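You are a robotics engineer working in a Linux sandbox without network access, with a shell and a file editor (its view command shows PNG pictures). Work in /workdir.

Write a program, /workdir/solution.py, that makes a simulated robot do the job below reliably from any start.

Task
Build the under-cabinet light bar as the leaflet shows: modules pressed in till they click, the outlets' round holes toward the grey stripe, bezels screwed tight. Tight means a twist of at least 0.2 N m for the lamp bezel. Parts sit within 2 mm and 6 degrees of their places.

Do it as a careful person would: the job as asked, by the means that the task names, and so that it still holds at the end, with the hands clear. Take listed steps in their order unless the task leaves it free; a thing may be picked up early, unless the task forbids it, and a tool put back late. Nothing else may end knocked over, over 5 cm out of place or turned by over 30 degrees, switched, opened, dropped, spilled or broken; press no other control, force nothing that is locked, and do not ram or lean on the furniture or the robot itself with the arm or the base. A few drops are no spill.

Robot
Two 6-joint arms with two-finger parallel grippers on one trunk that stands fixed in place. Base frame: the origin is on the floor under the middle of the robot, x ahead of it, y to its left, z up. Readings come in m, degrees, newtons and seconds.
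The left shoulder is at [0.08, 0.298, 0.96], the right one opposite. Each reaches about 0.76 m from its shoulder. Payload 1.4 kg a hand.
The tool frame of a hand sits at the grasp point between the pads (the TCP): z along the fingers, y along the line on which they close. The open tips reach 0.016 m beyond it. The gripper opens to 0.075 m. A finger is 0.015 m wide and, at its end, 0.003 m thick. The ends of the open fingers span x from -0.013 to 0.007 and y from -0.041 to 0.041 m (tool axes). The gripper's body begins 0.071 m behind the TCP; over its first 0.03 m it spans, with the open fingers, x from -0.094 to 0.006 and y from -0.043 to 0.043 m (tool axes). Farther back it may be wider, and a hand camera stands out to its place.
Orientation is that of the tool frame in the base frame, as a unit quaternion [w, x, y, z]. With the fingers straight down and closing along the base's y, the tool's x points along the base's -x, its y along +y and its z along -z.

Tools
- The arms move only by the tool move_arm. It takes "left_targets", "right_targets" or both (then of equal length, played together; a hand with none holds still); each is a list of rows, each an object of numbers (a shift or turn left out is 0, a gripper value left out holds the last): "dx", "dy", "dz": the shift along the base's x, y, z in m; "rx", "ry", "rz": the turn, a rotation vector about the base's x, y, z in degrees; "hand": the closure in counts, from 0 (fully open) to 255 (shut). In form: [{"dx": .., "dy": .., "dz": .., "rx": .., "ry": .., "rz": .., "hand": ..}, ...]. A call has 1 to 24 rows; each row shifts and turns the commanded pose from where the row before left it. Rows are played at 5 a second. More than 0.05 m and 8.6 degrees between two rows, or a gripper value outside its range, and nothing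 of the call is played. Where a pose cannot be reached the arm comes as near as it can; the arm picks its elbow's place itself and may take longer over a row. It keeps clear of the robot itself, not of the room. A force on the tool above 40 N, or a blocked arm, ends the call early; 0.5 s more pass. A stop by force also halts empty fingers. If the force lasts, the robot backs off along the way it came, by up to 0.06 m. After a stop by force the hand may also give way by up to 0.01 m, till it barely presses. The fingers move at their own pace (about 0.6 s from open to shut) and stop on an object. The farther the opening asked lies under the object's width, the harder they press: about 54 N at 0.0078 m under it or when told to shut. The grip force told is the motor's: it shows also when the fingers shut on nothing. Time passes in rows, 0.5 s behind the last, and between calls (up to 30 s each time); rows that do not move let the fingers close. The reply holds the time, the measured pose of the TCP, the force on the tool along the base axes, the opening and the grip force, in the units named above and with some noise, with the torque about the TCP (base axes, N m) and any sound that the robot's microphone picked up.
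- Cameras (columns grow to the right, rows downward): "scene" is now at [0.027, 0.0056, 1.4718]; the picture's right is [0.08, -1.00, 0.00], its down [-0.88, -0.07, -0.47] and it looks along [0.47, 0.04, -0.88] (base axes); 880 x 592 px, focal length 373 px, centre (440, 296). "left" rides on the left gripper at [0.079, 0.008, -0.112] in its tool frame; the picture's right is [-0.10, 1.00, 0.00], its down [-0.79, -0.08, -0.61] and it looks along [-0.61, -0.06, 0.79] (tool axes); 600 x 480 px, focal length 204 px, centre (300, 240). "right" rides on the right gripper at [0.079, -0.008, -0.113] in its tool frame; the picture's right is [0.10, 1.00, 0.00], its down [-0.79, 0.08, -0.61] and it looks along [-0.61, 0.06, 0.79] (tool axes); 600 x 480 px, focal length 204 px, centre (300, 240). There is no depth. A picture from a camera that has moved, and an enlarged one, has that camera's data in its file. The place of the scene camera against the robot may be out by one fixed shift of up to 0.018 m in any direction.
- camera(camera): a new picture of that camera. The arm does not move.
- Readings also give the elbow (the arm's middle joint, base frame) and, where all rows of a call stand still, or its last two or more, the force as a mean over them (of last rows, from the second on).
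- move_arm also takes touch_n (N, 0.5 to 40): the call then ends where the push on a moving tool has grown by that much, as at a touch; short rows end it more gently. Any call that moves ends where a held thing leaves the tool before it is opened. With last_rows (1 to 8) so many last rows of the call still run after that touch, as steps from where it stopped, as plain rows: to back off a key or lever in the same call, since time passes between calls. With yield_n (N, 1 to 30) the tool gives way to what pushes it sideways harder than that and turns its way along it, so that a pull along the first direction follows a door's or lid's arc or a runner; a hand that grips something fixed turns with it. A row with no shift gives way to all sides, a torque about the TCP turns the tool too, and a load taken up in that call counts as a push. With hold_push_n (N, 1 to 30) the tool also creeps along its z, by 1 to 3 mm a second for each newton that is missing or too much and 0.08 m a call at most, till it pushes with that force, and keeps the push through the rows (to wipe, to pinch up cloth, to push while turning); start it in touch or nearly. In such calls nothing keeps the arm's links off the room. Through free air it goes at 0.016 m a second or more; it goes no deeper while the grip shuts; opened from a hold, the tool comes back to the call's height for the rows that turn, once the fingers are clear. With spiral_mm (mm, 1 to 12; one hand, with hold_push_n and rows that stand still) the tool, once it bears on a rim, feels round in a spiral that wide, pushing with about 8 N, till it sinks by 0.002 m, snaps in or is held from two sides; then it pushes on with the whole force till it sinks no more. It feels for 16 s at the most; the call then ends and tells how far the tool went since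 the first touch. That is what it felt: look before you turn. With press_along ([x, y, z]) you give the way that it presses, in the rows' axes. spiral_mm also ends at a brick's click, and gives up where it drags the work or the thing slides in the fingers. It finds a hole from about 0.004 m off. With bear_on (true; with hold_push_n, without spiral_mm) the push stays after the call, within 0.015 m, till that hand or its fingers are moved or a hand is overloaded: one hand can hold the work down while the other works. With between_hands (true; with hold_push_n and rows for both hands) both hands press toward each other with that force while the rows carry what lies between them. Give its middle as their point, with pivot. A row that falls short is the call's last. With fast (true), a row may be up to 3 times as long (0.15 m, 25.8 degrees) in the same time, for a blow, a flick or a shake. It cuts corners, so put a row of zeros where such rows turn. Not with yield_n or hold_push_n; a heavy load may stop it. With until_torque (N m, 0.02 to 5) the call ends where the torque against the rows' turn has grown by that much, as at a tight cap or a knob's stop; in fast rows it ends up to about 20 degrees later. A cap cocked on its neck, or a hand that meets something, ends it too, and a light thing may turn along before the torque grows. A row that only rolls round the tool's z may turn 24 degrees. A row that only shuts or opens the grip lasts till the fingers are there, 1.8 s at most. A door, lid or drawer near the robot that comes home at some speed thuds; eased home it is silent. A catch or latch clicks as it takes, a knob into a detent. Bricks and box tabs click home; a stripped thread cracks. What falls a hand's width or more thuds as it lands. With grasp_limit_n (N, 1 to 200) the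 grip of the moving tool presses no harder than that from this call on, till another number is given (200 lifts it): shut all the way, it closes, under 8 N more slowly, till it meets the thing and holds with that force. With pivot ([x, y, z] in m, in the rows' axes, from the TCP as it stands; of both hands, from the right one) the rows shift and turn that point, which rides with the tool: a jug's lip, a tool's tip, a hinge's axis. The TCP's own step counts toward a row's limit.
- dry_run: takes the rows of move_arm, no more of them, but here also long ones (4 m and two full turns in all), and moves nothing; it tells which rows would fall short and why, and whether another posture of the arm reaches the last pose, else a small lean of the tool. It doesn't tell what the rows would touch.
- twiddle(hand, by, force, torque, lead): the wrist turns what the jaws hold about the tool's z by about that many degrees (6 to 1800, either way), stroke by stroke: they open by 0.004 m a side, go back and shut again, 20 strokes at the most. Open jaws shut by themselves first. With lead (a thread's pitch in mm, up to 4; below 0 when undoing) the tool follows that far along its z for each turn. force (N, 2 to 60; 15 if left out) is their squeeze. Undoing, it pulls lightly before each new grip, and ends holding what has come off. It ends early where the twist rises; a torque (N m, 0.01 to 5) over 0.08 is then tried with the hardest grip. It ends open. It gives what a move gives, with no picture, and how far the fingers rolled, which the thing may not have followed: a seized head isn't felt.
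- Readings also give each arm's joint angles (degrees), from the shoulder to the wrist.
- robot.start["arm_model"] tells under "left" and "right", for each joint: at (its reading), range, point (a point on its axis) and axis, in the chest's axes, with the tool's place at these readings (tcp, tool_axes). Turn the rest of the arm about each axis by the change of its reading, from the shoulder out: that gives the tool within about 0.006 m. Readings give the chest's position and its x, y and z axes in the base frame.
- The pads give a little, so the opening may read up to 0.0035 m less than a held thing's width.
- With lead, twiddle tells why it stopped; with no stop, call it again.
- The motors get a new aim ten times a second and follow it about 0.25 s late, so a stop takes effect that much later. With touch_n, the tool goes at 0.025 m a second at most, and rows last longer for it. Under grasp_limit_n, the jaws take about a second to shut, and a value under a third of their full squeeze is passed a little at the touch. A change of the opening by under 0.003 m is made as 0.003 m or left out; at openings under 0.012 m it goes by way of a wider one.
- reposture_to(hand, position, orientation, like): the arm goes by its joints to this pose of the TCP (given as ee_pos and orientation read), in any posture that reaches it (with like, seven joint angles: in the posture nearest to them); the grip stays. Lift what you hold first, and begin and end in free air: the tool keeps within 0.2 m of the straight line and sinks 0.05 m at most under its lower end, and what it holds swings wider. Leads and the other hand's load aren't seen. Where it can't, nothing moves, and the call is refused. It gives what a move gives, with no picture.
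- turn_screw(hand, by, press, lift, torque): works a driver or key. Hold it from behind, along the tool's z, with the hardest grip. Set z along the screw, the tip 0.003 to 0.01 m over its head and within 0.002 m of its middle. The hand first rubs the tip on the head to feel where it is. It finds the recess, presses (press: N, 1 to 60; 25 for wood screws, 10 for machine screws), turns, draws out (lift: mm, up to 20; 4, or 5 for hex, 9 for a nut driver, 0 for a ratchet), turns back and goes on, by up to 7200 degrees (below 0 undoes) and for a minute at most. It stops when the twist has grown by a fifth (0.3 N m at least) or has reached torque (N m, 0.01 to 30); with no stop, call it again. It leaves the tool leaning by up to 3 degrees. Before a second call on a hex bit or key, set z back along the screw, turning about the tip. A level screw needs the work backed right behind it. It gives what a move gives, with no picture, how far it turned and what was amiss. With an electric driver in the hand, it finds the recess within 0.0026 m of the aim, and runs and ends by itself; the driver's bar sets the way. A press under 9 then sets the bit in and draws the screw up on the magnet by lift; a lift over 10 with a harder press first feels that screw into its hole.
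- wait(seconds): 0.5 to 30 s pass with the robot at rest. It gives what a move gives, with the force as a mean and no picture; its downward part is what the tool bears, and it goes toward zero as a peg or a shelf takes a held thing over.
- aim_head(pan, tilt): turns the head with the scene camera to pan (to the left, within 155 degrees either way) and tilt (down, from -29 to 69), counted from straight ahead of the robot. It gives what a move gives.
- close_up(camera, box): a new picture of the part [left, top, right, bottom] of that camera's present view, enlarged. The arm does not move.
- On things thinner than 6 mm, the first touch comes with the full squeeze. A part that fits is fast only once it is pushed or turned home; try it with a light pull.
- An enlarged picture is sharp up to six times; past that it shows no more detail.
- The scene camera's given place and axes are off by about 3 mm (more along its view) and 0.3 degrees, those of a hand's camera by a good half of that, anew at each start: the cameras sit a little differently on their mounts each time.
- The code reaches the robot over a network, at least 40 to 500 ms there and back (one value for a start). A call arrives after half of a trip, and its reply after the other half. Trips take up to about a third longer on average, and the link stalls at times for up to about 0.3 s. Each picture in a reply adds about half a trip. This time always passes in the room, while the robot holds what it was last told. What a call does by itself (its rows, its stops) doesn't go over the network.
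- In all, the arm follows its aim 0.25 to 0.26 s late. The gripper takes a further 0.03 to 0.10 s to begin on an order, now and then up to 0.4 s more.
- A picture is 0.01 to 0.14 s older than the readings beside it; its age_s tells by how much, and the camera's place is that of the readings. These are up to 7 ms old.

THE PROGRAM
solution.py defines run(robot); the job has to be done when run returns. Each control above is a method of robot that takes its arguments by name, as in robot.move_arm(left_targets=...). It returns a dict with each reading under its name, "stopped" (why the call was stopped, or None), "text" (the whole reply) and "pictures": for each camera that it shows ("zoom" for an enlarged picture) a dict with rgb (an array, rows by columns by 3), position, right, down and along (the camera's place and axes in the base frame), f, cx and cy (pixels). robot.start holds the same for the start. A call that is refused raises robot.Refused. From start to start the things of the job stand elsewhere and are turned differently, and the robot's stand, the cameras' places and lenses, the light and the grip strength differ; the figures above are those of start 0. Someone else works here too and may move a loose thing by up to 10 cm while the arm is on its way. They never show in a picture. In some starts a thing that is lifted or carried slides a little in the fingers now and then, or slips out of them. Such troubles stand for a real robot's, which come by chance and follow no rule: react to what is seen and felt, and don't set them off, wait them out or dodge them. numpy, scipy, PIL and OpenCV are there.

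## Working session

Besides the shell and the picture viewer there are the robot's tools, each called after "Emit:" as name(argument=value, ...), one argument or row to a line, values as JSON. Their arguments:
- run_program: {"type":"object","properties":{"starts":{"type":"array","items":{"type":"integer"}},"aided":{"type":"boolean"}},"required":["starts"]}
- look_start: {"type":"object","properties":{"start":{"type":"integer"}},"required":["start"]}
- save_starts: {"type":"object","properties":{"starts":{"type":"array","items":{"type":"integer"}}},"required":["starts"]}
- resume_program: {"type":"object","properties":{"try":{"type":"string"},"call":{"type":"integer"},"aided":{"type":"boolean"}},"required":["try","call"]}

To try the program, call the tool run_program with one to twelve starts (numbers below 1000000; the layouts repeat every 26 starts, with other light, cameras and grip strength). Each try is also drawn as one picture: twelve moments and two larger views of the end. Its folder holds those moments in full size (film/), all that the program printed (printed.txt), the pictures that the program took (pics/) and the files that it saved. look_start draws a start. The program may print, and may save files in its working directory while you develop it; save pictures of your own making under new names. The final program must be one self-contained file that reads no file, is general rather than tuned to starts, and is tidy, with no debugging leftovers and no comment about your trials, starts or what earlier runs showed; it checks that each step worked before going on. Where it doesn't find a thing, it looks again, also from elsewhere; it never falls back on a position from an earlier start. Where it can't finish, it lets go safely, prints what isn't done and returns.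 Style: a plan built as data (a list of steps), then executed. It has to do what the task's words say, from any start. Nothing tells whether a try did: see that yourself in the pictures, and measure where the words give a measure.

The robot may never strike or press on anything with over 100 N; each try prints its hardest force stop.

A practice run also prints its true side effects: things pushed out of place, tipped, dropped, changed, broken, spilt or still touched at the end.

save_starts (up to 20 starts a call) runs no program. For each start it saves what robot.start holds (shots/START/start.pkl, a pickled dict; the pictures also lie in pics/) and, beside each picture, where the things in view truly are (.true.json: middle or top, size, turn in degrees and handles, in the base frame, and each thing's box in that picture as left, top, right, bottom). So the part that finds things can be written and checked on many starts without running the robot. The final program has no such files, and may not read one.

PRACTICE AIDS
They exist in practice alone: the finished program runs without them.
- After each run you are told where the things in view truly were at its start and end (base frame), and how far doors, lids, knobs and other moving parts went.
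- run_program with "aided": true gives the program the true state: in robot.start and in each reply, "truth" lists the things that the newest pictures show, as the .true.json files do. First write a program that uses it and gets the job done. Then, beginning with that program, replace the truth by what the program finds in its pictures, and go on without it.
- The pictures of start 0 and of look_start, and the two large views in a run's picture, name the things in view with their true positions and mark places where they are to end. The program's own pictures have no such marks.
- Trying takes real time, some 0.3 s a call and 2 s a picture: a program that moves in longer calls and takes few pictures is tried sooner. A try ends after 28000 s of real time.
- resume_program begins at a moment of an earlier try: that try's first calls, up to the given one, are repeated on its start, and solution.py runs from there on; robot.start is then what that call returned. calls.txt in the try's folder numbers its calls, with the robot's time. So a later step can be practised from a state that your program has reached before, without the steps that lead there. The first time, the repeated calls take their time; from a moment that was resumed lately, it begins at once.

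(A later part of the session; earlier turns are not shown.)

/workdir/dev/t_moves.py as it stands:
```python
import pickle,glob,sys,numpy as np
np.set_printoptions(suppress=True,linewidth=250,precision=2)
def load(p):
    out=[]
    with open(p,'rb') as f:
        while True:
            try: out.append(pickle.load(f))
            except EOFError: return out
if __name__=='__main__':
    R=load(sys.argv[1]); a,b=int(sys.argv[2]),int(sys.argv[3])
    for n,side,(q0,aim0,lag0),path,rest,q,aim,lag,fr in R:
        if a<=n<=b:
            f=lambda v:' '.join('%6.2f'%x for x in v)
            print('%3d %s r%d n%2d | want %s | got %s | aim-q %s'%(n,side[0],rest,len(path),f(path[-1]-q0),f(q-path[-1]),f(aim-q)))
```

```bash
cd /workdir; cat src/j_fitter.py src/k_main.py; cat dev/dbg.py dev/load.py dev/build.py dev/brief.sh
```

```text
# ---------------------------------------------------------------- fitting

SIDE_PUSHES = (1.6, 2.3, 3.0, 3.7, 4.4)
NUDGES = [(0, 0), (0, 0), (-1.5, 1.5), (-1.5, -1.5), (1.5, 0), (-2.5, 0)]
PRESSES = (8, 12, 16, 19, 22, 25, 28, 31, 34)
FEEL = 3.0
TIGHT = 0.3


class Astray(Trouble):
    """A part that was let go isn't in its seat."""


class Fitter(Handler):
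    """Fits parts to the housing."""

    @property
    def clicked(self):
        return any(arm.clicked for arm in self.arms.values())

    def offset(self, arm, seat):
        """The followed part's pose in its seat's axes."""
        tracker = self.tracker
        if tracker.holder == "bar":
            return inverse(seat) @ tracker.part()
        return inverse(tracker.bar() @ seat) @ arm.pose() @ tracker.part()

    def depth(self, arm, seat):
        """How many mm the part still has to sink."""
        return self.offset(arm, seat)[2, 3] / MM

    def within(self, arm, seat, depth, aside=2.5):
        """Whether the part is over its seat and no more than so many mm short of it."""
        offset = self.offset(arm, seat)
        return offset[2, 3] < depth * MM and norm(offset[:2, 3]) < aside * MM and lean_of(offset) < 5

    def look_at_work(self, arm, span=4):
        """Finds the housing and the followed part in one look."""
        tracker = self.tracker
        tracker.loosen(BAR_STATE, NUDGED)
        tracker.loosen(PART_STATE, np.ones(6) * bool(self.held))
        picture, part, housing = self.look(arm, span, wide=True)
        if housing < 0.6:
            raise Trouble("the housing isn't where it was")
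        if self.held and part < 0.55:
            self.check_hold(arm)
        elif self.held and self.held.kind == "outlet" and facing("outlet", picture, tracker.seen(picture, "part")) < -0.4:
            raise Trouble("the outlet faces the wrong way")
        return part

    def approach(self, arm, pose):
        if norm((arm.pose() - pose)[:2, 3]) > 15 * MM or apart(arm.pose(), pose)[1] > 12:
            self.travel(arm, pose)
        else:
            arm.go(pose, 6 * MM)

    def lean_in(self, arm, kind, seat, nudge):
        """Dips one edge of the part into its seat, slides it till it meets the wall, and rights it."""
        tracker, entry = self.tracker, ENTRIES[kind]
        axes = tracker.bar()[:3, :3]
        lead, inboard = outward(arm.side, tracker.bar() @ seat), np.zeros(3)
        if kind in MODULES:
            lead = axes @ unit(np.sign(lead @ axes) * (1, 1, 0))
        if kind == "cover":
            lead, inboard = axes[:, 0] * np.sign(axes[0, 0]), -np.sign(seat[1, 3]) * axes[:, 1]
        aside = (nudge[0] * lead + nudge[1] * np.cross((0, 0, 1), lead) * (kind != "cover")) * MM

        def tool(lean, back, up, out=0.0):
            pose = raised(tracker.bar() @ seat, entry.height * MM)
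            pose = tipped(pose[:3, 3] + lead * entry.reach * MM, lead, lean * LEAN * np.sign(entry.reach)) @ pose
            return self.tool_for(shifted(pose, aside - (back * lead + up * DOWN + out * inboard) * MM))

        def bear(*keys):
            arm.bear(keys, tracker.part()[:3, 3])
            log("  bear", rel(inverse(frame(rotation=seat[:3, :3].T)) @ self.offset(arm, seat) @ frame(rotation=seat[:3, :3].T)), np.round(keys[-1][1], 1))  #D
            return (tool(1, -1, -2) - arm.pose())[:3, 3] * (1, 1, 0) / MM, self.depth(arm, seat)

        self.approach(arm, tool(1, entry.back, 14, 4))
        self.look_at_work(arm)
        arm.go(tool(1, entry.back, 4, 4), 3 * MM)
        hug = 1.8 * inboard
        if kind == "cover":
            self.settle(arm, tool(1, entry.back, 2.5, 3), (2.5, 2.5, 2))
            arm.play(arm.rows(arm.line(tool(1, entry.back, 2.5)), tracker.part()[:3, 3], hug) + [{}] * 2)
        else:
            arm.go(tool(1, entry.back, -2), 2 * MM, rest=0)
        left, dipped = bear(*[(tool(1, entry.back, -2), hug + share * FEEL * DOWN) for share in (0.3, 0.6, 1)])
        push = 0 * lead
        for strength in SIDE_PUSHES:
            before = left @ lead
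            push = lead if kind == "cover" else unit(left + lead * max(1, 4 - before))
            left, depth = bear((tool(1, 0, -2), hug + strength * push + FEEL * DOWN))
            if depth < dipped - 2.5 or left @ lead < -1.2:
                push = 0 * lead
                break
            if depth < dipped - 0.6 and before - 0.5 < left @ lead < 1.5:
                break
        bear(*[(tool(lean, 0, -2), hug + 1.2 * push + FEEL * DOWN) for lean in (0.67, 0.33, 0)])

    def sink(self, arm, kind, seat, rock=0.0):
        """Lets the part down as far as it goes easily, rocking it by so many degrees."""
        floor, before = ENTRIES[kind].inside - 4 if kind == "cover" else 0, np.inf
        while floor + 1 < self.depth(arm, seat) < before - 0.7:
            before = self.depth(arm, seat)
            pose = raised(self.tracker.bar() @ seat, max(floor, before - 4) * MM)
            ways = [tipped(pose[:3, 3], turn(2, 90 * k)[0], rock) for k in range(4 if rock else 1)] + [np.eye(4)]
            arm.bear([(self.tool_for(way @ pose), (FEEL + 1 + rock) * DOWN) for way in ways], self.tracker.part()[:3, 3])
            log("  sunk", rel(self.offset(arm, seat)), rock)  #D
        arm.relax()
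        self.look_at_work(arm)
        log("  in?", rel(self.offset(arm, seat)))  #D

    def insert(self, arm, kind, seat):
        """Brings the held part well into its seat."""
        entry = ENTRIES[kind]
        for nudge in NUDGES:
            self.lean_in(arm, kind, seat, nudge)
            self.sink(arm, kind, seat)
            if not self.within(arm, seat, entry.inside) and self.within(arm, seat, entry.height + 2):
                self.sink(arm, kind, seat, rock=2.5)
            if self.within(arm, seat, entry.inside):
                return
            arm.rise((entry.height + 8 - self.depth(arm, seat)) * MM, 4 * MM)
        raise Trouble(f"the {kind} doesn't go into its seat")

    def press(self, arm, pose, point, most=PRESSES[-1]):
        """Pushes down harder and harder till there is a click or the arm can do no more."""
        arm.lag[:] = 0
        push = FEEL * DOWN
        for force in PRESSES:
            harder = arm.firm_push(pose, point, force)
            if self.clicked or force > most or harder is None:
                break
            if not arm.bear([(pose, (push + harder) / 2), (pose, harder)], point, 2, may_stop=True):
                return
            push = harder
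            log("  press", force, push, arm.reply[arm.side + "_ft_force"], (arm.pose() - pose)[:3, 3] * 1000, self.clicked)  #D
        arm.bear([(pose, share * push) for share in (0.6, 0.3, 0)], point, 2)

    def push_home(self, arm, kind, seat, up, most=PRESSES[-1]):
        """Presses a part that stands in its seat, so many mm short of home, with the fingertips."""
        tracker, gap = self.tracker, {"cover": 0, "lamp": 24 * MM}.get(kind, 25 * MM)
        top = {"cover": 30, "lamp": 15.6}.get(kind, 32) * MM
        tip, room = np.array([5, 0, 15.5]) * MM, self.room()
        headings = np.arange(0, 360, 10 if kind in ROUND else 90 if kind in MODULES else 180)
        angles = np.array(list(itertools.product(headings, np.arange(3, 46, 3))))
        poses = np.array([frame((0, 0, top) - attitude(*pair) @ tip, attitude(*pair)) for pair in angles])
        costs = room.cost(arm.side, raised(tracker.bar() @ seat, 4 * MM) @ poses, gap) + (angles[:, 1] / 20) ** 2
        if costs.min() >= NOWHERE:
            raise Trouble(f"the {kind} can't be pressed")

        def tool(height):
            return raised(tracker.bar() @ seat, height * MM) @ poses[costs.argmin()]

        arm.spread(gap)
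        self.approach(arm, tool(up + 16))
        self.look_at_work(arm)
        self.settle(arm, tool(up + 5), (3, 1.5, 3))
        arm.go(tool(up), 3 * MM, rest=0)
        for height in np.arange(up, -2, -2):
            arm.bear([(tool(max(0, height)), 4 * DOWN)], tip)
        log("  tips on", angles[costs.argmin()], (arm.pose() - tool(0))[:3, 3] * 1000)  #D
        self.press(arm, tool(0), tip, most)
        arm.rise(30 * MM)

    def inspect_seat(self, arm, kind, seat, play, good, up=0.0):
        """Tells whether a part that was let go is no more than so many mm (good) short of its seat.

        Play is how far it can lie off (mm, degrees). In doubt it is looked at from other sides too.
        """
        tracker, seen = self.tracker, False
        tracker.follow(SHAPES[kind], raised(seat, up * MM), play, "bar")
        others = (pose for side, pose in self.viewpoints(tracker.bar() @ seat) if side == arm.side)
        for pose in itertools.chain([None], itertools.islice(others, 2)):
            if pose is not None:
                arm.spread(OPEN)
                self.travel(arm, pose)
                tracker.loosen(PART_STATE, np.array(play) / 2)
            found = self.look_at_work(arm, 2 * max(play[:3])) >= FOUND
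            log("  sits", rel(self.offset(arm, seat)))  #D
            if found and self.within(arm, seat, good, 1.8):
                return True
            seen |= found
        if not seen:
            tracker.forget()
            raise Astray(f"the {kind} isn't to be seen in its seat")
        return False

    def slide_on(self, arm, kind, seat):
        self.insert(arm, kind, seat)
        self.release(arm)
        arm.rise(30 * MM)
        arm.spread(50 * MM)

    def push_flush(self, arm, kind, seat):
        for most in (12, 22, 0):
            if self.inspect_seat(arm, kind, seat, (0.4, 0.6, 6, 1, 1, 0.5), 1.2 if most == 12 else 1.9, 2):
                return
            if most:
                self.push_home(arm, kind, seat, max(0, self.depth(arm, seat)), most)
                arm.spread(50 * MM)
        raise Trouble("the cover doesn't sit flush")

    def press_in(self, arm, kind, seat):
        self.insert(arm, kind, seat)
        self.press(arm, self.tool_for(self.tracker.bar() @ seat), self.tracker.part()[:3, 3])
        self.release(arm, 8 * MM)
        arm.rise(30 * MM)

    def click_home(self, arm, kind, seat):
        if not self.inspect_seat(arm, kind, seat, (0.5, 0.5, 3, 1, 1, 0.5), 2.5 if self.clicked else 5):
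            raise Trouble(f"the {kind} stands proud")
        if not self.clicked:
            self.push_home(arm, kind, seat, max(1, self.depth(arm, seat)))
        if not self.clicked:
            raise Trouble(f"the {kind} hasn't clicked")

    def lay_in(self, arm, kind, seat):
        self.insert(arm, kind, seat)
        arm.bear([(self.tool_for(self.tracker.bar() @ seat), FEEL * DOWN)], self.tracker.part()[:3, 3], 2)
        self.release(arm)
        arm.rise(25 * MM)

    def check_lying(self, arm, kind, seat):
        if not self.inspect_seat(arm, kind, seat, (2, 2, 2, 4, 4, 0), 1.8):
            raise Astray(f"the {kind} lies askew")

    def put_over(self, arm, kind, seat):
        tracker = self.tracker

        def above(height):
            return self.tool_for(raised(tracker.bar() @ seat, height * MM))

        for _ in range(4):
            self.approach(arm, above(48))
            self.look_at_work(arm)
            self.settle(arm, above(38), (2, 2, 3))
            arm.go(above(8), 3 * MM, rest=0)
            arm.bear([(above(6), force * DOWN) for force in (1, 2, 3)], tracker.part()[:3, 3], 2)
            arm.relax()
            self.look_at_work(arm)
            log("  on?", rel(self.offset(arm, seat)))  #D
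            if self.within(arm, seat, ENTRIES[kind].inside):
                return self.release(arm, 14 * MM)
            arm.go(above(40), 4 * MM)
        raise Trouble("the bezel doesn't go onto its thread")

    def screw_tight(self, arm, kind, seat):
        tracker = self.tracker
        place = raised(upright(*seat[:3, 3]), 3 * MM)
        tracker.follow(SHAPES[kind], place, np.zeros(6), "bar")
        headings, tilt = choose_stroke(self.room(), arm.side, tracker.bar() @ place)
        log("  stroke", headings[0], headings[-1], tilt)  #D

        def tool(heading):
            return tracker.bar() @ place @ grasp_pose(kind, heading, tilt)

        arm.spread(70 * MM)
        if norm(arm.pose()[:3, 3] - tool(0)[:3, 3]) > 25 * MM:
            self.travel(arm, tool(headings[0]))
        turned, stops = 0.0, 0
        while stops < 2:
            back = yaw_of(arm.pose() @ inverse(tool(headings[0])))
            arm.follow([arm.wanted(tool(headings[0] + k)) for k in np.linspace(back, 0, 2 + int(abs(back) / 7))])
            tracker.loosen(BAR_STATE, (1, 1, 0.3))
            share = tracker.fit([arm.picture()], "bar", 6, least=0.6)
            arm.shut(22)
            if turned > 1700 or abs(arm.gap - width_of(kind, 0)) > 3 * MM:
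                raise Astray("the bezel doesn't come tight")
            start, point = arm.pose(), inverse(grasp_pose(kind, 0, tilt))[:3, 3]
            rows = arm.rows([arm.wanted(tool(heading)) for heading in headings[1:]], point, FEEL * DOWN)
            ran = arm.play(rows + [{}], may_stop=True, until_torque=TIGHT)
            angle = -yaw_of(arm.pose() @ inverse(start))
            turned, stops = turned + angle, 0 if ran else stops + 1 if angle < 20 else 1
            log("  turned %.0f" % turned, "%.2f" % share, tracker.state[BAR_STATE], "gap %.1f" % (arm.gap * 1000), arm.reply[arm.side + "_ft_torque"], (arm.pose() - tool(headings[-1]))[:3, 3] * 1000)  #D
            arm.relax()
            arm.spread(70 * MM)
        arm.rise(35 * MM)
        if not self.inspect_seat(arm, kind, seat, (0.5, 0.5, 3, 2, 2, 0), 1.9):
            raise Trouble("the bezel is stiff before it is down")
# ---------------------------------------------------------------- the job

class Builder(Fitter):
    """Carries out steps, and picks up again after whatever goes wrong."""

    def __init__(self, robot, plan):
        super().__init__(robot, [step.kind for step in plan])
        self.seated = None

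    def carry_out(self, step):
        self.seated = None
        for arm in self.arms.values():
            arm.clicked = False
        for attempt in range(8):
            try:
                if attempt:
                    self.regain(step)
                if self.seated is None:
                    arm, seat = self.fetch(step)
                    step.place(self, arm, step.kind, seat)
                    self.seated = seat
                step.secure(self, self.arm, step.kind, self.seated)
            except Trouble as trouble:
                print(f"{step.name}: {trouble}")
                if isinstance(trouble, Astray):
                    self.give_up_seat(step)
            else:
                self.tracker.built = self.tracker.built.joined(SHAPES[step.kind], step.seat)
                self.tracker.forget()
                self.needed[step.kind] -= 1
                return
        raise Trouble("it failed again and again")

    def give_up_seat(self, step):
        """The part is to be taken up again from where it lies."""
        if self.tracker.holder == "bar":
            self.parts.append(Part(step.kind, self.tracker.bar() @ self.tracker.part()))
        self.seated = None

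    def free_hand(self, step):
        """Lets go of whatever is held where it can't fall, and lifts the hand clear."""
        arm = self.arm
        arm.note(self.robot.wait(seconds=1))
        if self.held and arm.gap < self.held_gap - 5 * MM:
            log("LOST", rel(arm.pose() @ self.tracker.part()))  #D
            self.held = None
            self.tracker.forget()
        if self.held and self.within(arm, step.seat, ENTRIES[step.kind].inside, 4):
            self.seated = step.seat
            self.release(arm)
        elif self.held:
            self.put_by(arm, step)
        else:
            arm.spread(min(OPEN, arm.gap + 8 * MM))
        if arm.pose()[2, 3] < BAR_Z + 0.07:
            arm.rise(30 * MM)

    def regain(self, step):
        """Frees the hands and finds out anew where everything is."""
        self.free_hand(step)
        self.survey()
        if self.seated is None and sum(part.kind == step.kind for part in self.parts) < self.needed[step.kind]:
            raise SystemExit("a part is missing")  #D
        if self.seated is not None:
            side, pose = next(self.viewpoints(self.tracker.bar() @ self.seated))
            self.travel(self.call_up(side), pose)


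def make_plan():
    """The leaflet's steps. Seats are in the housing's axes: x away from the grey stripe, y to the left."""
    def seat(y, z, yaw=0):
        return upright(0, y * MM, z * MM, yaw)

    cover, click = (Fitter.slide_on, Fitter.push_flush), (Fitter.press_in, Fitter.click_home)
    lay, screw = (Fitter.lay_in, Fitter.check_lying), (Fitter.put_over, Fitter.screw_tight)
    plan = [Step("left end cover", "cover", seat(222.75, -30), *cover),
            Step("right end cover", "cover", seat(-222.75, -30, 180), *cover)]
    modules = [("first outlet", "outlet"), ("second outlet", "outlet"), ("USB module", "usb"), ("switch", "switch")]
    plan += [Step(name, kind, seat(y, -21.2, 180), *click) for (name, kind), y in zip(modules, POCKETS)]
    for kind, z, how in (("lamp", 0, click), ("reflector", 16.5, lay), ("lens", 23, lay), ("bezel", 0, screw)):
        plan += [Step(f"{where} {kind}", kind, seat(y, z), *how) for where, y in zip(("left", "middle", "right"), SOCKETS)]
    return plan


def run(robot):
    plan = make_plan()
    builder, done = Builder(robot, plan), 0
    try:
        builder.begin()
        for step in plan:
            builder.carry_out(step)
            done += 1
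    except (Trouble, robot.Refused) as trouble:
        print(f"Stopped: {trouble}. Not done: {', '.join(step.name for step in plan[done:])}.")
    try:
        builder.free_hand(plan[min(done, len(plan) - 1)])
        builder.park(builder.arm)
    except (Trouble, robot.Refused) as trouble:
        print(f"The hand isn't parked: {trouble}.")
"""development helpers, exec'd after the sources"""
import pickle, os, time, glob, sys, traceback
np.set_printoptions(suppress=True, linewidth=250, precision=1)
_dev = {'n': 0, 'robot': None}
def log(*a): print('%4d' % (_dev['robot'].n if _dev['robot'] else 0), *a)
def overlay(tr, picture, whats, up=1.5):
    im = cv2.resize(picture.rgb[:, :, ::-1], None, fx=up, fy=up, interpolation=cv2.INTER_CUBIC)
    for what in whats:
        e = tr.edges(picture, what)
        for u, v in picture.project(e[:, :3]) * up - 0.5:
            cv2.circle(im, (int(u * 16), int(v * 16)), 14, (255, 0, 255) if what == 'part' else (0, 160, 0), -1, cv2.LINE_AA, 4)
    return im
def _name(tag):
    os.makedirs('fits', exist_ok=True); return 'fits/%04d_%s.jpg' % (_dev['robot'].n, tag)
def keep(rgb, tag): cv2.imwrite(_name(tag), rgb[:, :, ::-1], [1, 85])
def shown(tr, pictures, share, housing, wide):
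    cv2.imwrite(_name('look'), np.hstack([overlay(tr, p, ['bar', 'part'] if wide else ['part'], 720 / p.size[1]) for p in pictures]), [1, 85])
    log('  look %.2f' % share, tr.state[PART_STATE], *(['bar %.2f' % housing, tr.state[BAR_STATE]] if wide else []))
def rel(T):
    return np.r_[T[:3, 3] * 1000, rotvec(T[:3, :3]) / DEG].round(1)
class Counted:
    def __init__(self, robot, n=0): self.__dict__.update(robot=robot, n=n, time=0); _dev['robot'] = self
    def __getattr__(self, k):
        v = getattr(self.robot, k)
        if not callable(v) or k == 'Refused': return v
        def call(**a):
            self.__dict__['n'] += 1
            r = v(**a); self.__dict__['time'] = r.get('time_s', self.time)
            for l in r['text'].split('\n'):
                if k == 'move_arm' and not l.startswith(('left_', 'right_', 'left joints', 'right joints', 'chest', 'head', 'time_s', 'truth', 'stops so far')): log('  **', l[:260])
            return r
        return call
def ckpt(cell, name):
    r = cell.robot
    for a in cell.arms.values(): a.reply = {k: v for k, v in a.reply.items() if k != 'pictures'}
    state = dict(n=r.n, start=r.start, tracker=dict(cell.tracker.__dict__), arms={s: {k: v for k, v in a.__dict__.items() if k not in ('robot', 'tracker')} for s, a in cell.arms.items()},
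                 cell={k: v for k, v in cell.__dict__.items() if k not in ('robot', 'tracker', 'arms', 'arm')}, side=cell.arm.side)
    class P(pickle.Pickler):
        def persistent_id(self, o):
            if isinstance(o, Shape):
                for k, s in SHAPES.items():
                    if s is o: return ('shape', k)
            if type(o).__name__ in ('Part', 'Shape'): return ('obj', type(o).__name__, id(o), o.__dict__)
    with open('ck_%s.pkl' % name, 'wb') as f: P(f).dump(state)
    log('CKPT', name, 't=%.0f' % r.time)
def restore(robot, path, Cell):
    memo = {}
    class U(pickle.Unpickler):
        def persistent_load(self, p):
            if p[0] == 'shape': return SHAPES[p[1]]
            if p[2] not in memo: memo[p[2]] = object.__new__(globals()[p[1]]); memo[p[2]].__dict__.update(p[3])
            return memo[p[2]]
    state = U(open(path, 'rb')).load()
    r = Counted(robot, state['n']); r.__dict__['start'] = state['start']
    cell = Cell(r, []); cell.__dict__.update(state['cell']); cell.tracker.__dict__.update(state['tracker'])
    for s, a in cell.arms.items(): a.__dict__.update(state['arms'][s])
    cell.arm = cell.arms[state.get('side', 'left')]
    return cell
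def truth(robot, *names, camera='scene'):
    for t in robot.camera(camera=camera).get('truth', []):
        if any(n in t['name'] for n in names): log('   T', t['name'], t['centre'], t['yaw'], t['tilt'], {k: v for k, v in t.items() if k not in ('name', 'centre', 'size', 'yaw', 'tilt', 'foot_top_z', 'box')})
def quiet():
    """keeps the tool's reply short: the log goes to out.txt"""
    sys.stdout = open('out.txt', 'w', buffering=1)
def moves(arm, before, path, rest):
    with open('moves.pkl', 'ab') as f: pickle.dump((_dev['robot'].n, arm.side, before, np.array(path), rest, arm.q, arm.aim, arm.lag, arm.friction), f)
def full(robot, first=0, last=18, c=None):
    quiet(); plan = make_plan()
    try:
        if c is None: c = Builder(Counted(robot), plan); c.begin(); ckpt(c, '0')
        for k, step in list(enumerate(plan))[first:last]:
            log('=====', step.name); c.carry_out(step); ckpt(c, str(k + 1))
        c.free_hand(plan[-1]); c.park(c.arm); log('FINISHED')
    except BaseException:
        print(traceback.format_exc()); ckpt(c, 'end')
    return c
def again(robot, folder, k, last=18):
    return full(robot, k, last, restore(robot, '/workdir/runs/%s/ck_%s.pkl' % (folder, k), Builder))
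import glob as _g
for _f in sorted(_g.glob('/workdir/src/[a-z]_*.py')) + ['/workdir/dev/dbg.py']:
    exec(compile(open(_f).read(), _f, 'exec'))
import glob,re,sys
out=[]
for f in sorted(glob.glob('/workdir/src/[a-z]_*.py')):
    out.append(''.join(l for l in open(f) if not l.rstrip().endswith('#D')).strip('\n'))
s='\n\n\n'.join(out)+'\n'
assert not re.search(r'\b(log|rel|shown|keep|moves)\(',s.replace('np.log(','')), re.findall(r'.*\b(?:log|rel|shown|keep|moves)\(.*',s.replace('np.log(',''))
compile(s,'solution.py','exec')
open(sys.argv[1] if len(sys.argv)>1 else '/workdir/solution.py','w').write(s); print(len(s.split('\n')),'lines')
# sh dev/brief.sh RUN : the main events of each start
for d in /workdir/runs/$1_start*; do echo "#### $(basename $d)"; grep -v "^ *[0-9]* *\(look\|settle\|bear\|sunk\|sighted\|shut\|mount\|choose\|set down\|in?\|sits\|press\|turned\|stroke\|tips\|on?\|head:\|=====\|calibrated\)\|heard: snap\|CKPT\|^    \|^  File" $d/out.txt | cut -c1-${2:-150}; grep CKPT $d/out.txt | awk '{printf "%s:%s@%s ", $3, substr($4,3), $1}'; echo; done
```

```bash
cd /workdir; sh dev/brief.sh 030; ls runs | tail -12; ls runs/030_start7; grep -n "===== left lens" runs/030_start7/out.txt; nproc; free -g
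```

```text
#### 030_start0
  29 survey 18 cover(665,-218) cover(321,382) outlet(567,-188) outlet(432,-147)? usb(301,-3) switch(650,-33) lamp(446,110) lamp(642,229) lamp(430,437)
left lens: the lens isn't where it was
 594 survey 6 lens(233,-3) lens(340,39) lens(471,-242) bezel(645,56) bezel(359,243) bezel(646,311)
left lens: the lens isn't between the fingers
 612 survey 6 lens(233,-3) lens(340,38) lens(471,-243) bezel(644,56) bezel(358,243) bezel(646,310)
left lens: the housing isn't where it was
 644 survey 6 lens(233,-3) lens(340,72) lens(471,-243) bezel(644,55) bezel(358,243) bezel(646,310)
left lens: the housing isn't where it was
 677 survey 6 lens(232,-3) lens(340,72) lens(470,-244) bezel(644,55) bezel(359,243) bezel(646,309)
left lens: the housing isn't where it was
 708 survey 6 lens(232,-3) lens(339,72) lens(470,-244) bezel(644,55) bezel(359,243) bezel(646,309)
left lens: the housing isn't where it was
 739 survey 6 lens(232,-3) lens(338,70) lens(470,-244) bezel(644,55) bezel(359,243) bezel(646,309)
left lens: the lens isn't between the fingers
 756 survey 6 lens(232,-4) lens(338,70) lens(470,-244) bezel(644,55) bezel(358,242) bezel(646,309)
left lens: the lens isn't between the fingers
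Traceback (most recent call last):
<run_path>.Trouble: it failed again and again

0:34@29 1:138@97 2:231@156 3:294@201 4:404@276 5:448@310 6:507@351 7:560@390 8:609@430 9:670@473 10:721@507 11:768@542 12:816@577 end:1141@763 
#### 030_start2
  29 survey 18 cover(352,-301) cover(615,311) outlet(414,-33) outlet(637,-196) usb(730,-268) switch(396,-207) lamp(484,328) lamp(443,255) lamp(301,293
left end cover: it isn't clear which way the cover faces
  51 survey 18 cover(618,311) cover(354,-300) outlet(416,-33) outlet(639,-196) usb(731,-269) switch(397,-207) lamp(446,255) lamp(304,293) lamp(487,328
 766   ** stopped in row 13 (left hand): the torque grew by the amount asked; the commanded pose is now the measured one
 772   ** stopped in row 4 (left hand): the torque grew by the amount asked; the commanded pose is now the measured one
 869   ** stopped in row 13 (left hand): the torque grew by the amount asked; the commanded pose is now the measured one
 875   ** stopped in row 4 (left hand): the torque grew by the amount asked; the commanded pose is now the measured one
 971   ** stopped in row 13 (right hand): the torque grew by the amount asked; the commanded pose is now the measured one
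 977   ** stopped in row 4 (right hand): the torque grew by the amount asked; the commanded pose is now the measured one
 985 FINISHED
0:37@29 1:187@122 2:235@156 3:292@195 4:385@254 5:480@313 6:523@346 7:573@381 8:620@417 9:686@457 10:734@490 11:776@521 12:838@559 13:914@608 14:966@641 15:1021@678 16:1235@777 17:1444@880 18:1660@982 
#### 030_start3
  29 survey 18 cover(669,-101) cover(424,154) outlet(620,205) outlet(453,-238) usb(745,-148) switch(593,-206) lamp(404,263) lamp(548,447) lamp(357,447
right reflector: the reflector isn't where it was
 620 survey 7 reflector(277,-154) lens(381,-6) lens(415,-103) lens(511,-165) bezel(637,425) bezel(331,89) bezel(392,346)
right lens: the housing isn't where it was
 752 survey 4 lens(314,-81) bezel(331,89) bezel(638,425) bezel(392,345)
right lens: the lens isn't between the fingers
 769 survey 4 lens(313,-81) bezel(331,89) bezel(638,425) bezel(392,346)
right lens: the housing isn't where it was
 801 survey 4 lens(377,-109) bezel(331,88) bezel(638,425) bezel(392,345)
right lens: the housing isn't where it was
 832 survey 4 lens(314,-80) bezel(331,88) bezel(638,424) bezel(392,345)
right lens: the housing isn't where it was
 863 survey 4 lens(313,-81) bezel(330,89) bezel(638,424) bezel(392,345)
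right lens: the housing isn't where it was
 894 survey 4 lens(373,-111) bezel(330,88) bezel(638,424) bezel(392,345)
right lens: the housing isn't where it was
 925 survey 4 lens(377,-109) bezel(330,88) bezel(638,424) bezel(392,344)
right lens: the housing isn't where it was
Traceback (most recent call last):
<run_path>.Trouble: it failed again and again

0:36@29 1:183@132 2:278@207 3:370@266 4:454@321 5:552@382 6:609@421 7:661@458 8:709@494 9:759@532 10:805@566 11:856@603 12:934@653 13:988@686 14:1037@719 end:1430@938 
#### 030_start7
  29 survey 18 cover(465,-380) cover(710,303) outlet(707,-302) outlet(476,-37) usb(696,-89) switch(512,-297) lamp(376,-16) lamp(334,61) lamp(549,250) 
 302   ** right hand out of reach, approached as far as the arm can: row 2 (row 2: the arm is stretched; short by 0.012 m and 1.0 degrees)
USB module: the right arm didn't get where it was sent
USB module: the right arm didn't get where it was sent
 317 survey 14 usb(696,-89) switch(513,-297) lamp(376,-16) lamp(334,61) lamp(549,252) reflector(436,-107) reflector(435,193) reflector(484,86) lens(37
USB module: the fingers didn't get hold of the usb
 341 survey 14 usb(707,-104) switch(516,-296) lamp(336,61) lamp(550,253) lamp(378,-15) reflector(438,-106) reflector(437,195) reflector(487,87) lens(3
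left lens: the lens doesn't go into its seat
 842 survey 6 lens(351,64) lens(377,-258) lens(511,-150) bezel(698,-11) bezel(338,223) bezel(710,194)
middle lens: the housing isn't where it was
 909 survey 5 lens(354,-59) lens(378,-258) bezel(698,-11) bezel(337,223) bezel(709,195)
middle lens: the housing isn't where it was
 943 survey 5 lens(352,-62) lens(377,-258) bezel(698,-11) bezel(337,223) bezel(709,195)
right lens: the housing isn't where it was
1027 survey 4 lens(355,-61) bezel(698,-11) bezel(337,223) bezel(709,195)
right lens: the housing isn't where it was
1046   ** stopped in row 15 (right hand): the arm was blocked; the commanded pose is now the measured one
right lens: the right arm was stopped: stopped in row 15 (right hand): the arm was blocked; the commanded pose is now the measured one
1063 survey 4 lens(348,-62) bezel(698,-11) bezel(337,223) bezel(709,195)
right lens: the housing isn't where it was
1096 survey 4 lens(351,-61) bezel(698,-11) bezel(337,223) bezel(709,195)
right lens: the housing isn't where it was
1128 survey 4 lens(351,-61) bezel(698,-10) bezel(337,224) bezel(709,195)
right lens: the housing isn't where it was
1161 survey 4 lens(353,-60) bezel(698,-11) bezel(337,224) bezel(709,195)
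right lens: the lens isn't between the fingers
1178 survey 4 lens(353,-60) bezel(698,-11) bezel(337,225) bezel(709,195)
right lens: the housing isn't where it was
Traceback (most recent call last):
<run_path>.Trouble: it failed again and again

0:32@29 1:152@106 2:242@175 3:314@232 4:406@294 5:567@404 6:608@440 7:659@480 8:709@519 9:771@575 10:812@609 11:859@643 12:900@677 13:1162@874 14:1344@992 end:1668@1193 
027_start0
028_start0
028_start1
028_start2
028_start7
029_start7
030_start0
030_start2
030_start3
030_start7
031_start3
031_start7
calls.txt
ck_0.pkl
ck_1.pkl
ck_10.pkl
ck_11.pkl
ck_12.pkl
ck_13.pkl
ck_14.pkl
ck_2.pkl
ck_3.pkl
ck_4.pkl
ck_5.pkl
ck_6.pkl
ck_7.pkl
ck_8.pkl
ck_9.pkl
ck_end.pkl
film
film.png
fits
moves.pkl
out.txt
pics
printed.txt
solution.py
450: 677 ===== left lens
2
               total        used        free      shared  buff/cache   available
Mem:               3           0           3           0           0           3
Swap:              0           0           0
```

View /workdir/start0/pics/000_scene.png

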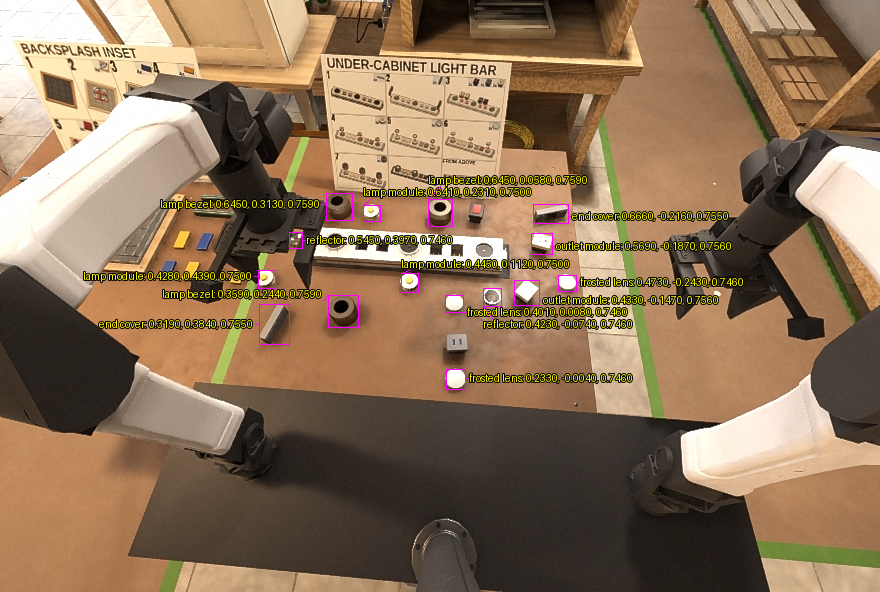

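```bash
cd /workdir; sed -n 450,545p runs/030_start7/out.txt | cut -c1-170
```

```text
 677 ===== left lens
 677 choose lens [ 363.5 -130.4    0. ] left [  0.3  54.  310.   21.    0. ]
 684   look 0.90 [-0.7 -1.3  0.1  0.   0.   0. ] bar 0.78 [587.6 -21.4   1.2]
 684   sighted lens [-0.7 -1.3  0.1  0.   0.   0. ] facing 1.00
 684   settle [-3.9 -1.1 13.6]
 685   settle [1.3 2.3 2. ]
 687   look 0.83 [-0.7 -1.2  0.1  0.   0.   0. ]
 687   settle [ 0.6  5.1 -1.9]
 688   settle [-1.2  3.1 -3.6]
 689   settle [-1.5  2.3 -2. ]
 691   shut 37.2
 693   look 0.87 [-0.3 -0.4 -0.4 -0.5 -0.3 -0. ]
 693   mount cost 1.7 held [ 2.5  0.4  2.1 -0.2  0.9 -0.2]
 697   look 0.77 [-0.4 -0.2 -0.2 -0.4 -0.2 -0. ] bar 0.70 [585.5 -21.7   0.5]
 700   bear [-5.7  2.3  4.1  1.7  6.1  0.1] [ 0.  0. -3.]
 701   bear [-5.5  1.2  4.4  1.7  5.9  0. ] [ 1.5 -0.6 -3. ]
 702   bear [-4.8  1.7  4.4  1.7  5.8  0. ] [ 2.2 -0.5 -3. ]
 703   bear [ 0.3 -0.5  3.7  1.2  4.7 -0.1] [ 2.8 -0.9 -3. ]
 704   bear [2.2 1.3 2.9 1.4 4.5 0.2] [ 3.6 -0.7 -3. ]
 705   bear [ 1.5 -1.7  3.   1.1  4.5 -0.1] [ 3.3 -2.9 -3. ]
 706   bear [ 1.5 -0.4  3.1 -0.1 -0.4  0.1] [ 0.9 -0.8 -3. ]
 707   sunk [ 1.4 -0.7  2.8 -0.3 -0.2  0.1] 0.0
 710   look 0.86 [-0.2 -0.4 -0.4 -0.5 -0.3 -0. ] bar 0.70 [588.8 -20.7   1. ]
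 710   in? [ 0.4 -0.8  2.6 -0.5 -0.3 -0.4]
 711   sunk [ 0.9  0.7  0.6 -0.2 -0.8 -0.2] 2.5
 714   look 0.85 [-0.1 -0.5 -0.5 -0.5 -0.4 -0. ] bar 0.69 [589.8 -19.3   1.2]
 714   in? [ 0.3 -1.2  2.4 -0.6 -1.  -0.2]
 718   look 0.82 [-0.3 -0.3 -0.3 -0.2 -0.3 -0. ] bar 0.70 [588.5 -19.9   0.8]
 721   bear [-8.   1.5  4.3  1.8  6.5 -0. ] [ 0.  0. -3.]
 722   bear [-7.6  1.4  4.4  1.6  6.3  0. ] [ 1.6 -0.3 -3. ]
 723   bear [-6.8  0.9  4.1  1.6  6.2  0. ] [ 2.3 -0.5 -3. ]
 724   bear [ 1.  -0.8  3.1  1.1  4.6  0. ] [ 3.  -0.5 -3. ]
 725   bear [ 1.  -0.7  3.1  1.1  4.5  0. ] [ 3.7 -0.6 -3. ]
 726   bear [ 0.9 -0.8  2.8 -0.2  0.4  0.1] [ 1.2 -0.2 -3. ]
 727   sunk [-0.3 -0.4  2.5  0.2  0.4 -0. ] 0.0
 730   look 0.87 [-0.1 -0.5 -0.3 -0.1 -0.4  0. ] bar 0.72 [588.9 -20.7   1. ]
 730   in? [ 1.  -1.2  2.8  0.3  0.3 -0.3]
 731   sunk [ 0.4 -0.5  1.4 -0.3 -0.2 -0.3] 2.5
 732   sunk [ 0.5 -0.5  1.3 -0.2  0.  -0.2] 2.5
 735   look 0.86 [-0.1 -0.5 -0.4 -0.1 -0.4  0. ] bar 0.71 [589.2 -21.2   1.1]
 735   in? [ 1.  -1.   3.3 -0.3 -0.  -0.2]
 739   look 0.77 [-0.3 -0.2 -0.1  0.1 -0.2  0. ] bar 0.69 [587.5 -20.1   0.8]
 742   bear [-7.2  4.1  3.3  2.   6.8  0.1] [ 0.  0. -3.]
 743   bear [-6.4  3.5  3.3  1.9  6.7 -0.1] [ 1.5 -0.5 -3. ]
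 744   bear [0.1 1.  2.9 1.3 5.3 0. ] [ 2.2 -0.6 -3. ]
 745   bear [0.3 1.1 3.  1.3 5.2 0.1] [ 3.  -0.5 -3. ]
 746   bear [0.4 0.9 3.  1.1 5.2 0.1] [ 3.6 -0.8 -3. ]
 747   bear [1.2 0.9 2.9 1.1 5.2 0.1] [ 4.3 -0.8 -3. ]
 748   bear [ 0.6  0.7  2.2 -0.4  0.5  0. ] [ 1.2 -0.2 -3. ]
 749   sunk [ 0.5  0.2  1.8  0.1  0.7 -0.1] 0.0
 752   look 0.87 [-0.1 -0.5 -0.2 -0.5 -0.8 -0. ] bar 0.73 [587.9 -20.6   0.7]
 752   in? [ 1.1 -0.9  3.  -0.8 -0.  -0.1]
 753   sunk [ 0.1 -0.4  1.2 -0.4  0.6 -0.1] 2.5
 754   sunk [-0.1 -0.4  1.1 -0.5  0.8 -0.1] 2.5
 757   look 0.89 [-0.  -0.6 -0.3 -0.6 -0.8 -0. ] bar 0.73 [587.6 -21.1   0.7]
 757   in? [ 1.4 -1.   2.5 -1.   0.8 -0. ]
 761   look 0.85 [-0.3 -0.3 -0.1 -0.3 -0.6 -0. ] bar 0.69 [587.8 -20.8   0.7]
 764   bear [-12.4  -0.2   5.6   1.9   7.1  -0.2] [ 0.  0. -3.]
 765   bear [-11.5   0.1   5.4   1.8   6.8  -0.2] [ 1.6 -0.2 -3. ]
 766   bear [-4.6 -1.4  8.6  1.4  5.4 -0.1] [ 2.3 -0.3 -3. ]
 767   bear [-0.5 -0.3  3.1  1.8  4.8  0.1] [ 3.  -0.2 -3. ]
 768   bear [-1.  -3.1  2.9  1.6  4.8 -0.1] [ 3.2 -1.8 -3. ]
 769   bear [-1.3 -1.3  2.5  0.4  0.6  0. ] [ 0.  0. -3.]
 770   sunk [-1.8 -0.1  2.3  0.6 -0.2 -0.1] 0.0
 773   look 0.84 [-0.2 -0.4 -0.1 -0.4 -0.8 -0. ] bar 0.72 [587.8 -20.5   0.8]
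 773   in? [-0.2 -1.1  3.   0.4 -0.3 -0. ]
 774   sunk [ 0.1  0.3  1.   0.3 -0.7 -0.1] 2.5
 777   look 0.86 [-0.1 -0.4 -0.1 -0.4 -0.8  0. ] bar 0.72 [589.  -19.4   0.9]
 777   in? [ 0.2 -0.6  3.2  0.2 -1.  -0.1]
 781   look 0.83 [-0.3 -0.3 -0.  -0.2 -0.6  0. ] bar 0.70 [588.3 -20.3   0.8]
 784   bear [-11.3   1.5   4.9   1.8   7.2  -0.1] [ 0.  0. -3.]
 785   bear [-8.3  0.7  4.6  1.6  6.6 -0. ] [ 1.6 -0.3 -3. ]
 786   bear [-2.1 -0.3  3.1  1.3  5.3  0. ] [ 2.3 -0.3 -3. ]
 787   bear [-2.2 -0.1  3.   1.4  5.5  0.2] [ 3.  -0.4 -3. ]
 788   bear [-1.7 -0.2  3.   1.4  5.4  0.2] [ 3.6 -0.6 -3. ]
 789   bear [-1.1 -0.2  2.9  1.4  5.3  0.2] [ 4.3 -0.7 -3. ]
 790   bear [ 5.4 -2.4  8.5 -0.4 -0.4  0.1] [ 1.2 -0.2 -3. ]
 791   sunk [-1.7 -0.2  2.3  0.6  0.5 -0. ] 0.0
 792   sunk [-1.4  0.1  2.2  0.6  0.4  0.1] 0.0
 795   look 0.84 [-0.1 -0.5 -0.2 -0.5 -0.7 -0. ] bar 0.72 [588.  -21.8   0.8]
 795   in? [ 0.2 -0.8  3.2  0.   0.2  0. ]
 796   sunk [ 0.6  0.1  1.6  0.  -0.1  0.1] 2.5
 797   sunk [ 0.6  0.2  1.6  0.  -0.3  0.1] 2.5
 800   look 0.88 [-0.1 -0.5 -0.2 -0.5 -0.7 -0. ] bar 0.72 [588.2 -20.8   0.9]
 800   in? [ 0.7 -0.7  3.1 -0.3 -0.4 -0.1]
 804   look 0.80 [-0.3 -0.2 -0.  -0.3 -0.5  0. ] bar 0.71 [588.3 -20.5   0.8]
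 807   bear [-13.7   3.    4.8   2.    7.4  -0.2] [ 0.  0. -3.]
 808   bear [-11.9   3.2   4.7   2.    7.3  -0.1] [ 1.6 -0.3 -3. ]
 809   bear [-11.4   3.1   4.8   1.9   7.2  -0.1] [ 2.2 -0.6 -3. ]
 810   bear [-2.4  0.4  4.6  1.3  5.2 -0.1] [ 2.9 -0.8 -3. ]
 811   bear [-1.  -0.6  3.2  1.2  4.9 -0.1] [ 3.6 -0.8 -3. ]
 812   bear [0.1 0.2 3.  1.3 4.7 0. ] [ 4.4 -0.4 -3. ]
 813   bear [-0.5 -0.1  3.7 -0.1 -0.3 -0.1] [ 1.2 -0.1 -3. ]
 814   sunk [-0.7  0.7  3.3 -0.3  0.1 -0.2] 0.0
 817   look 0.84 [-0.2 -0.4 -0.1 -0.3 -0.4 -0. ] bar 0.73 [588.5 -20.5   0.8]
 817   in? [-0.4  0.1  3.6 -0.4 -0.   0. ]
```

```bash
cd /workdir; cat dev/replay.py dev/t_plan.py dev/sub.py; cat dev/t_count.py
```

```text
import sys,json,os; sys.path.insert(0,'/workdir/dev')
from t_moves import load
exec(open('/workdir/dev/load.py').read())
class R: pass
def pic_name(d,call):
    names=sorted({f[:-5] for f in os.listdir(d+'/pics') if f.endswith('.json') and not f.startswith('000_') and 'true' not in f},key=lambda n:int(n.split('_')[0]))
    calls=[int(l.split()[0]) for l in open(d+'/calls.txt') if l.split()[-1] in ('camera','close_up')]
    calls=calls[len(calls)-len(names):]
    return names[calls.index(call)]
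def pic(d,call,side,tr,lag=None,gap=None):
    name=pic_name(d,call)
    data=json.load(open(f'{d}/pics/{name}.json')); data['rgb']=cv2.imread(f'{d}/pics/{name}.png')[:,:,::-1].copy()
    p=Picture(side,data)
    if side!='scene': p.hand=(joints(side,p.read@inverse(tr.mounts[side])),lag,gap)
    return p
exec(open('/workdir/dev/load.py').read())
import sys
PLAN = make_plan()
rooms = pickle.load(open('/workdir/dev/rooms.pkl', 'rb')); rng = np.random.default_rng(int(sys.argv[1]))
for s, (bar, P, cl, leaf) in enumerate(rooms):
    t = time.time(); cl = cl.astype(np.float32); parts = [Part(k, p) for k, p in P]; built = BAR; msg = []
    if int(sys.argv[1]):
        for p in parts: p.pose = p.pose @ upright(0, 0, 0, rng.uniform(0, 360))
    for step in PLAN:
        def room(but): return Room(cl, [(built, bar), (LEAFLET, leaf)] + [(SHAPES[o.kind], o.pose) for o in parts if o is not but])
        for hop in range(4):
            opts = []
            for p in parts:
                if p.kind == step.kind:
                    r = room(p); on = direct_costs(r, step, bar); g = choose_grasp(r, p.kind, p.pose, on); opts.append((g.cost - 6 * p.pose[1, 3], id(p), p, g, r, on))
            _, _, p, g, r, on = min(opts)
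            if g.cost >= NOWHERE: msg.append('%s:FAIL r%.0f' % (p.kind, 1000 * min(norm(p.pose[:2, 3] - ARM_BASE[a][:2]) for a in SIDES))); break
            sk = skew_of(p.kind, g.heading); gp = grasp_pose(p.kind, g.heading - sk, g.tilt)
            mc = mount_costs(r, g.side, step, bar, np.array([upright(0, 0, 0, a) @ gp for a in np.arange(SYMMETRY[p.kind]) * 360 / SYMMETRY[p.kind]])).min()
            tag = '%s%s%d' % (p.kind[:3], g.side[0].upper(), g.tilt) + ('[s%d b%d]' % (sk, g.bank) if sk or g.bank else '') + ('(%.0f)' % g.cost if g.cost > 11 else '')
            if mc < DETOUR + (g.tilt / 30) ** 2 + 0.01 and not (sk or g.bank): msg.append(tag + ('m%.0f' % mc if mc > 4 else '')); break
            c, place = choose_spot(r, bar, g.side, p.kind, inverse(gp), on); msg.append(tag + '>' + ('%.0f' % c if c > 6 else ''))
            if place is None: break
            p.pose = place
        parts.remove(p); built = built.joined(SHAPES[step.kind], step.seat)
    print(s, '%.0fs' % (time.time() - t), *msg)
def sub(p, old, new, n=1):
    p = '/workdir/src/' + p; s = open(p).read(); assert old in s, (p, old); open(p, 'w').write(s.replace(old, new, n))
def between(p, a, b, new):
    p = '/workdir/src/' + p; s = open(p).read(); i = s.index(a); j = len(s) if b is None else s.index(b, i); open(p, 'w').write(s[:i] + new + s[j:])
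exec(open('/workdir/dev/t_survey.py').read())
import collections
out=[]; ims=[]
for s in range(12):
    t=time.time(); v=view_of(s); b=find_bar(v,BAR); bar=upright(b[1],b[2],BAR_Z,b[3]); P=find_parts(v,bar); T=truth_of(s)
    cnt=collections.Counter(p.kind for p in P); E=[]; F=[]
    for k,c,yaw in T:
        m=[p for p in P if p.kind==k and norm(p.pose[:2,3]-c[:2])<0.02]
        if not m: print('  MISSING',k,c*1000); continue
        E.append((m[0].pose[:2,3]-c[:2])*1000)
        if k in('outlet','cover'): F.append('%s%d%s'%(k[0],wrap(yaw_of(m[0].pose)-yaw),'' if m[0].sure else '?'))
    E=np.array(E); print(s,'%.1fs'%(time.time()-t),len(P),''.join(str(cnt[k]) for k in SHAPES),*F)
    out.append((bar,[(p.kind,p.pose) for p in P]))
    l,w,g=tint(cv2.GaussianBlur(v.image,(0,0),2),table_colour(v,bar))
    im=np.zeros(l.shape+(3,),np.uint8); im[w<-0.2]=(90,0,0); im[w<-0.33]=(255,0,0); im[w>0.45]=(0,0,255); im[abs(g)>0.1]=(0,255,0); im[(abs(g)>0.1)&(l>0.0)&(w<0.45)&(g>0.25)]=(0,90,0); ims.append(im)
pickle.dump(out,open('/workdir/dev/layouts.pkl','wb'))
sys.path.insert(0,'dev'); import sheet; sheet.sheet(ims,'/tmp/s.png',240,1760)
```

```bash
cd /workdir; cat runs/030_start7/printed.txt | head; grep -n "===== left reflector" -A32 runs/030_start7/out.txt | cut -c1-150; grep -n " 8[2-7][0-9] " runs/030_start7/out.txt | grep "in?\|sits\|===\|sunk" | cut -c1-120; ls runs/030_start7/fits | sed -n '/^07[0-9]/p' | head -30
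```

```text
380: 575 ===== left reflector
381- 575 choose reflector [437.2 195.2   0. ] left [  0.3  54.  340.   21.    0. ]
382- 580   look 0.86 [-1.5 -0.7  0.   0.   0.   0. ] bar 0.81 [586.4 -19.3   1.1]
383- 580   sighted reflector [-1.5 -0.7  0.   0.   0.   0. ] facing 1.00
384- 580   settle [-3.3  1.2 10.1]
385- 581   settle [ 0.2  1.3 -1. ]
386- 583   look 0.81 [-1.5 -0.6  0.   0.   0.   0. ]
387- 583   settle [1.1 3.  0.2]
388- 584   shut 38.0
389- 586   look 0.86 [ 0.6 -0.6 -0.2 -0.3  0.  -0. ]
390- 586   mount cost 0.3 held [ 0.6  0.3  0.9 -0.3 -0.   0. ]
391- 591   look 0.83 [ 0.7 -0.7 -0.2 -0.3 -0.  -0. ] bar 0.75 [587.4 -21.4   0.8]
392- 594   bear [-4.5  2.2  3.5 -1.8 -6.5  0.1] [ 0.  0. -3.]
393- 595   bear [-4.   1.8  3.7 -2.  -6.6  0. ] [ 1.5 -0.6 -3. ]
394- 596   bear [-3.7  1.9  3.7 -2.  -6.7  0. ] [ 2.1 -0.8 -3. ]
395- 597   bear [-3.3  1.7  3.7 -2.  -6.8  0. ] [ 2.8 -1.2 -3. ]
396- 598   bear [-3.1  1.5  3.8 -2.  -6.8  0. ] [ 3.4 -1.4 -3. ]
397- 599   bear [ 1.2  0.   2.1 -2.3 -7.6  0.1] [ 4.1 -1.6 -3. ]
398- 600   bear [-0.3  0.6 -0.4 -0.3 -0.7  0. ] [ 1.1 -0.4 -3. ]
399- 603   look 0.84 [ 0.6 -0.6 -0.1  0.1  1.  -0. ] bar 0.80 [588.  -20.6   0.9]
400- 603   in? [0.1 0.5 0.  0.1 0.2 0. ]
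401- 609   look 0.85 [ 0.   0.6  0.3  0.1 -0.   0. ] bar 0.78 [588.8 -19.8   1. ]
402- 609   sits [ 0.   0.6  0.3  0.1 -0.  -0. ]
403- 609 CKPT 10 t=812
404- 609 ===== middle reflector
405- 609 choose reflector [487.1  87.7   0. ] right [ 1.4 54.  40.  33.   0. ]
406- 616   look 0.75 [-1.1  1.2  0.1  0.   0.   0. ] bar 0.71 [585.9 -20.4   0.3]
407- 616   sighted reflector [-1.1  1.2  0.1  0.   0.   0. ] facing 1.00
408- 616   settle [-6.6 -4.4 11.4]
409- 617   settle [ 2.1 -1.4  0.3]
410- 619   look 0.69 [-1.8  1.7  0.1  0.   0.   0. ]
411- 619   settle [ 1.6 -2.7  1.7]
412- 620   settle [ 1.7 -2.6  1.5]
549: 822   in? [-0.4  0.5  3.3 -0.2 -0.3  0. ]
575: 868   in? [ 1.3 -0.8  0.2 -0.3 -0.8  0.1]
577: 874   sits [ 1.1 -0.3 -0.  -0.2 -0.1 -0. ]
579: 874 ===== middle lens
0710_look.jpg
0714_look.jpg
0718_look.jpg
0730_look.jpg
0735_look.jpg
0739_look.jpg
0752_look.jpg
0757_look.jpg
0761_look.jpg
0773_look.jpg
0777_look.jpg
0781_look.jpg
0795_look.jpg
```

View /workdir/runs/030_start7/fits/0795_look.jpg

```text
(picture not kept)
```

```bash
cd /workdir; cat > /tmp/st.py <<'E'
import glob,re,collections,numpy as np
np.set_printoptions(suppress=True,precision=1,linewidth=200)
S=collections.defaultdict(list); H=collections.defaultdict(list); n=[]
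for f in glob.glob('runs/030_*/out.txt'):
    step=None; last=None
    for l in open(f):
        if '=====' in l: step=l.split('===== ')[1].strip()
        if 'choose' in l: kind=l.split()[2]; tilt=float(re.findall(r'\[([^\]]*)\]',l)[1].split()[3])
        if ' sits ' in l: last=np.array(re.findall(r'\[([^\]]*)\]',l)[0].split(),float)
        if 'CKPT' in l and last is not None: S[step.split()[-1] if 'cover' not in step else step].append(last); last=None
        if 'mount cost' in l:
            v=np.array(re.findall(r'\[([^\]]*)\]',l)[0].split(),float); t=np.radians(tilt)
            H[kind].append(-(v[2]*np.cos(t)+v[0]*np.sin(t)))
for k,v in S.items(): print(k,len(v),np.mean(v,0),np.std(v,0))
for k,v in H.items(): print(k,np.sort(v))
E
python /tmp/st.py
```

```text
Traceback (most recent call last):
  File "/tmp/st.py", line 7, in <module>
    if '=====' in l: step=l.split('===== ')[1].strip()
                          ~~~~~~~~~~~~~~~~~^^^
IndexError: list index out of range
```

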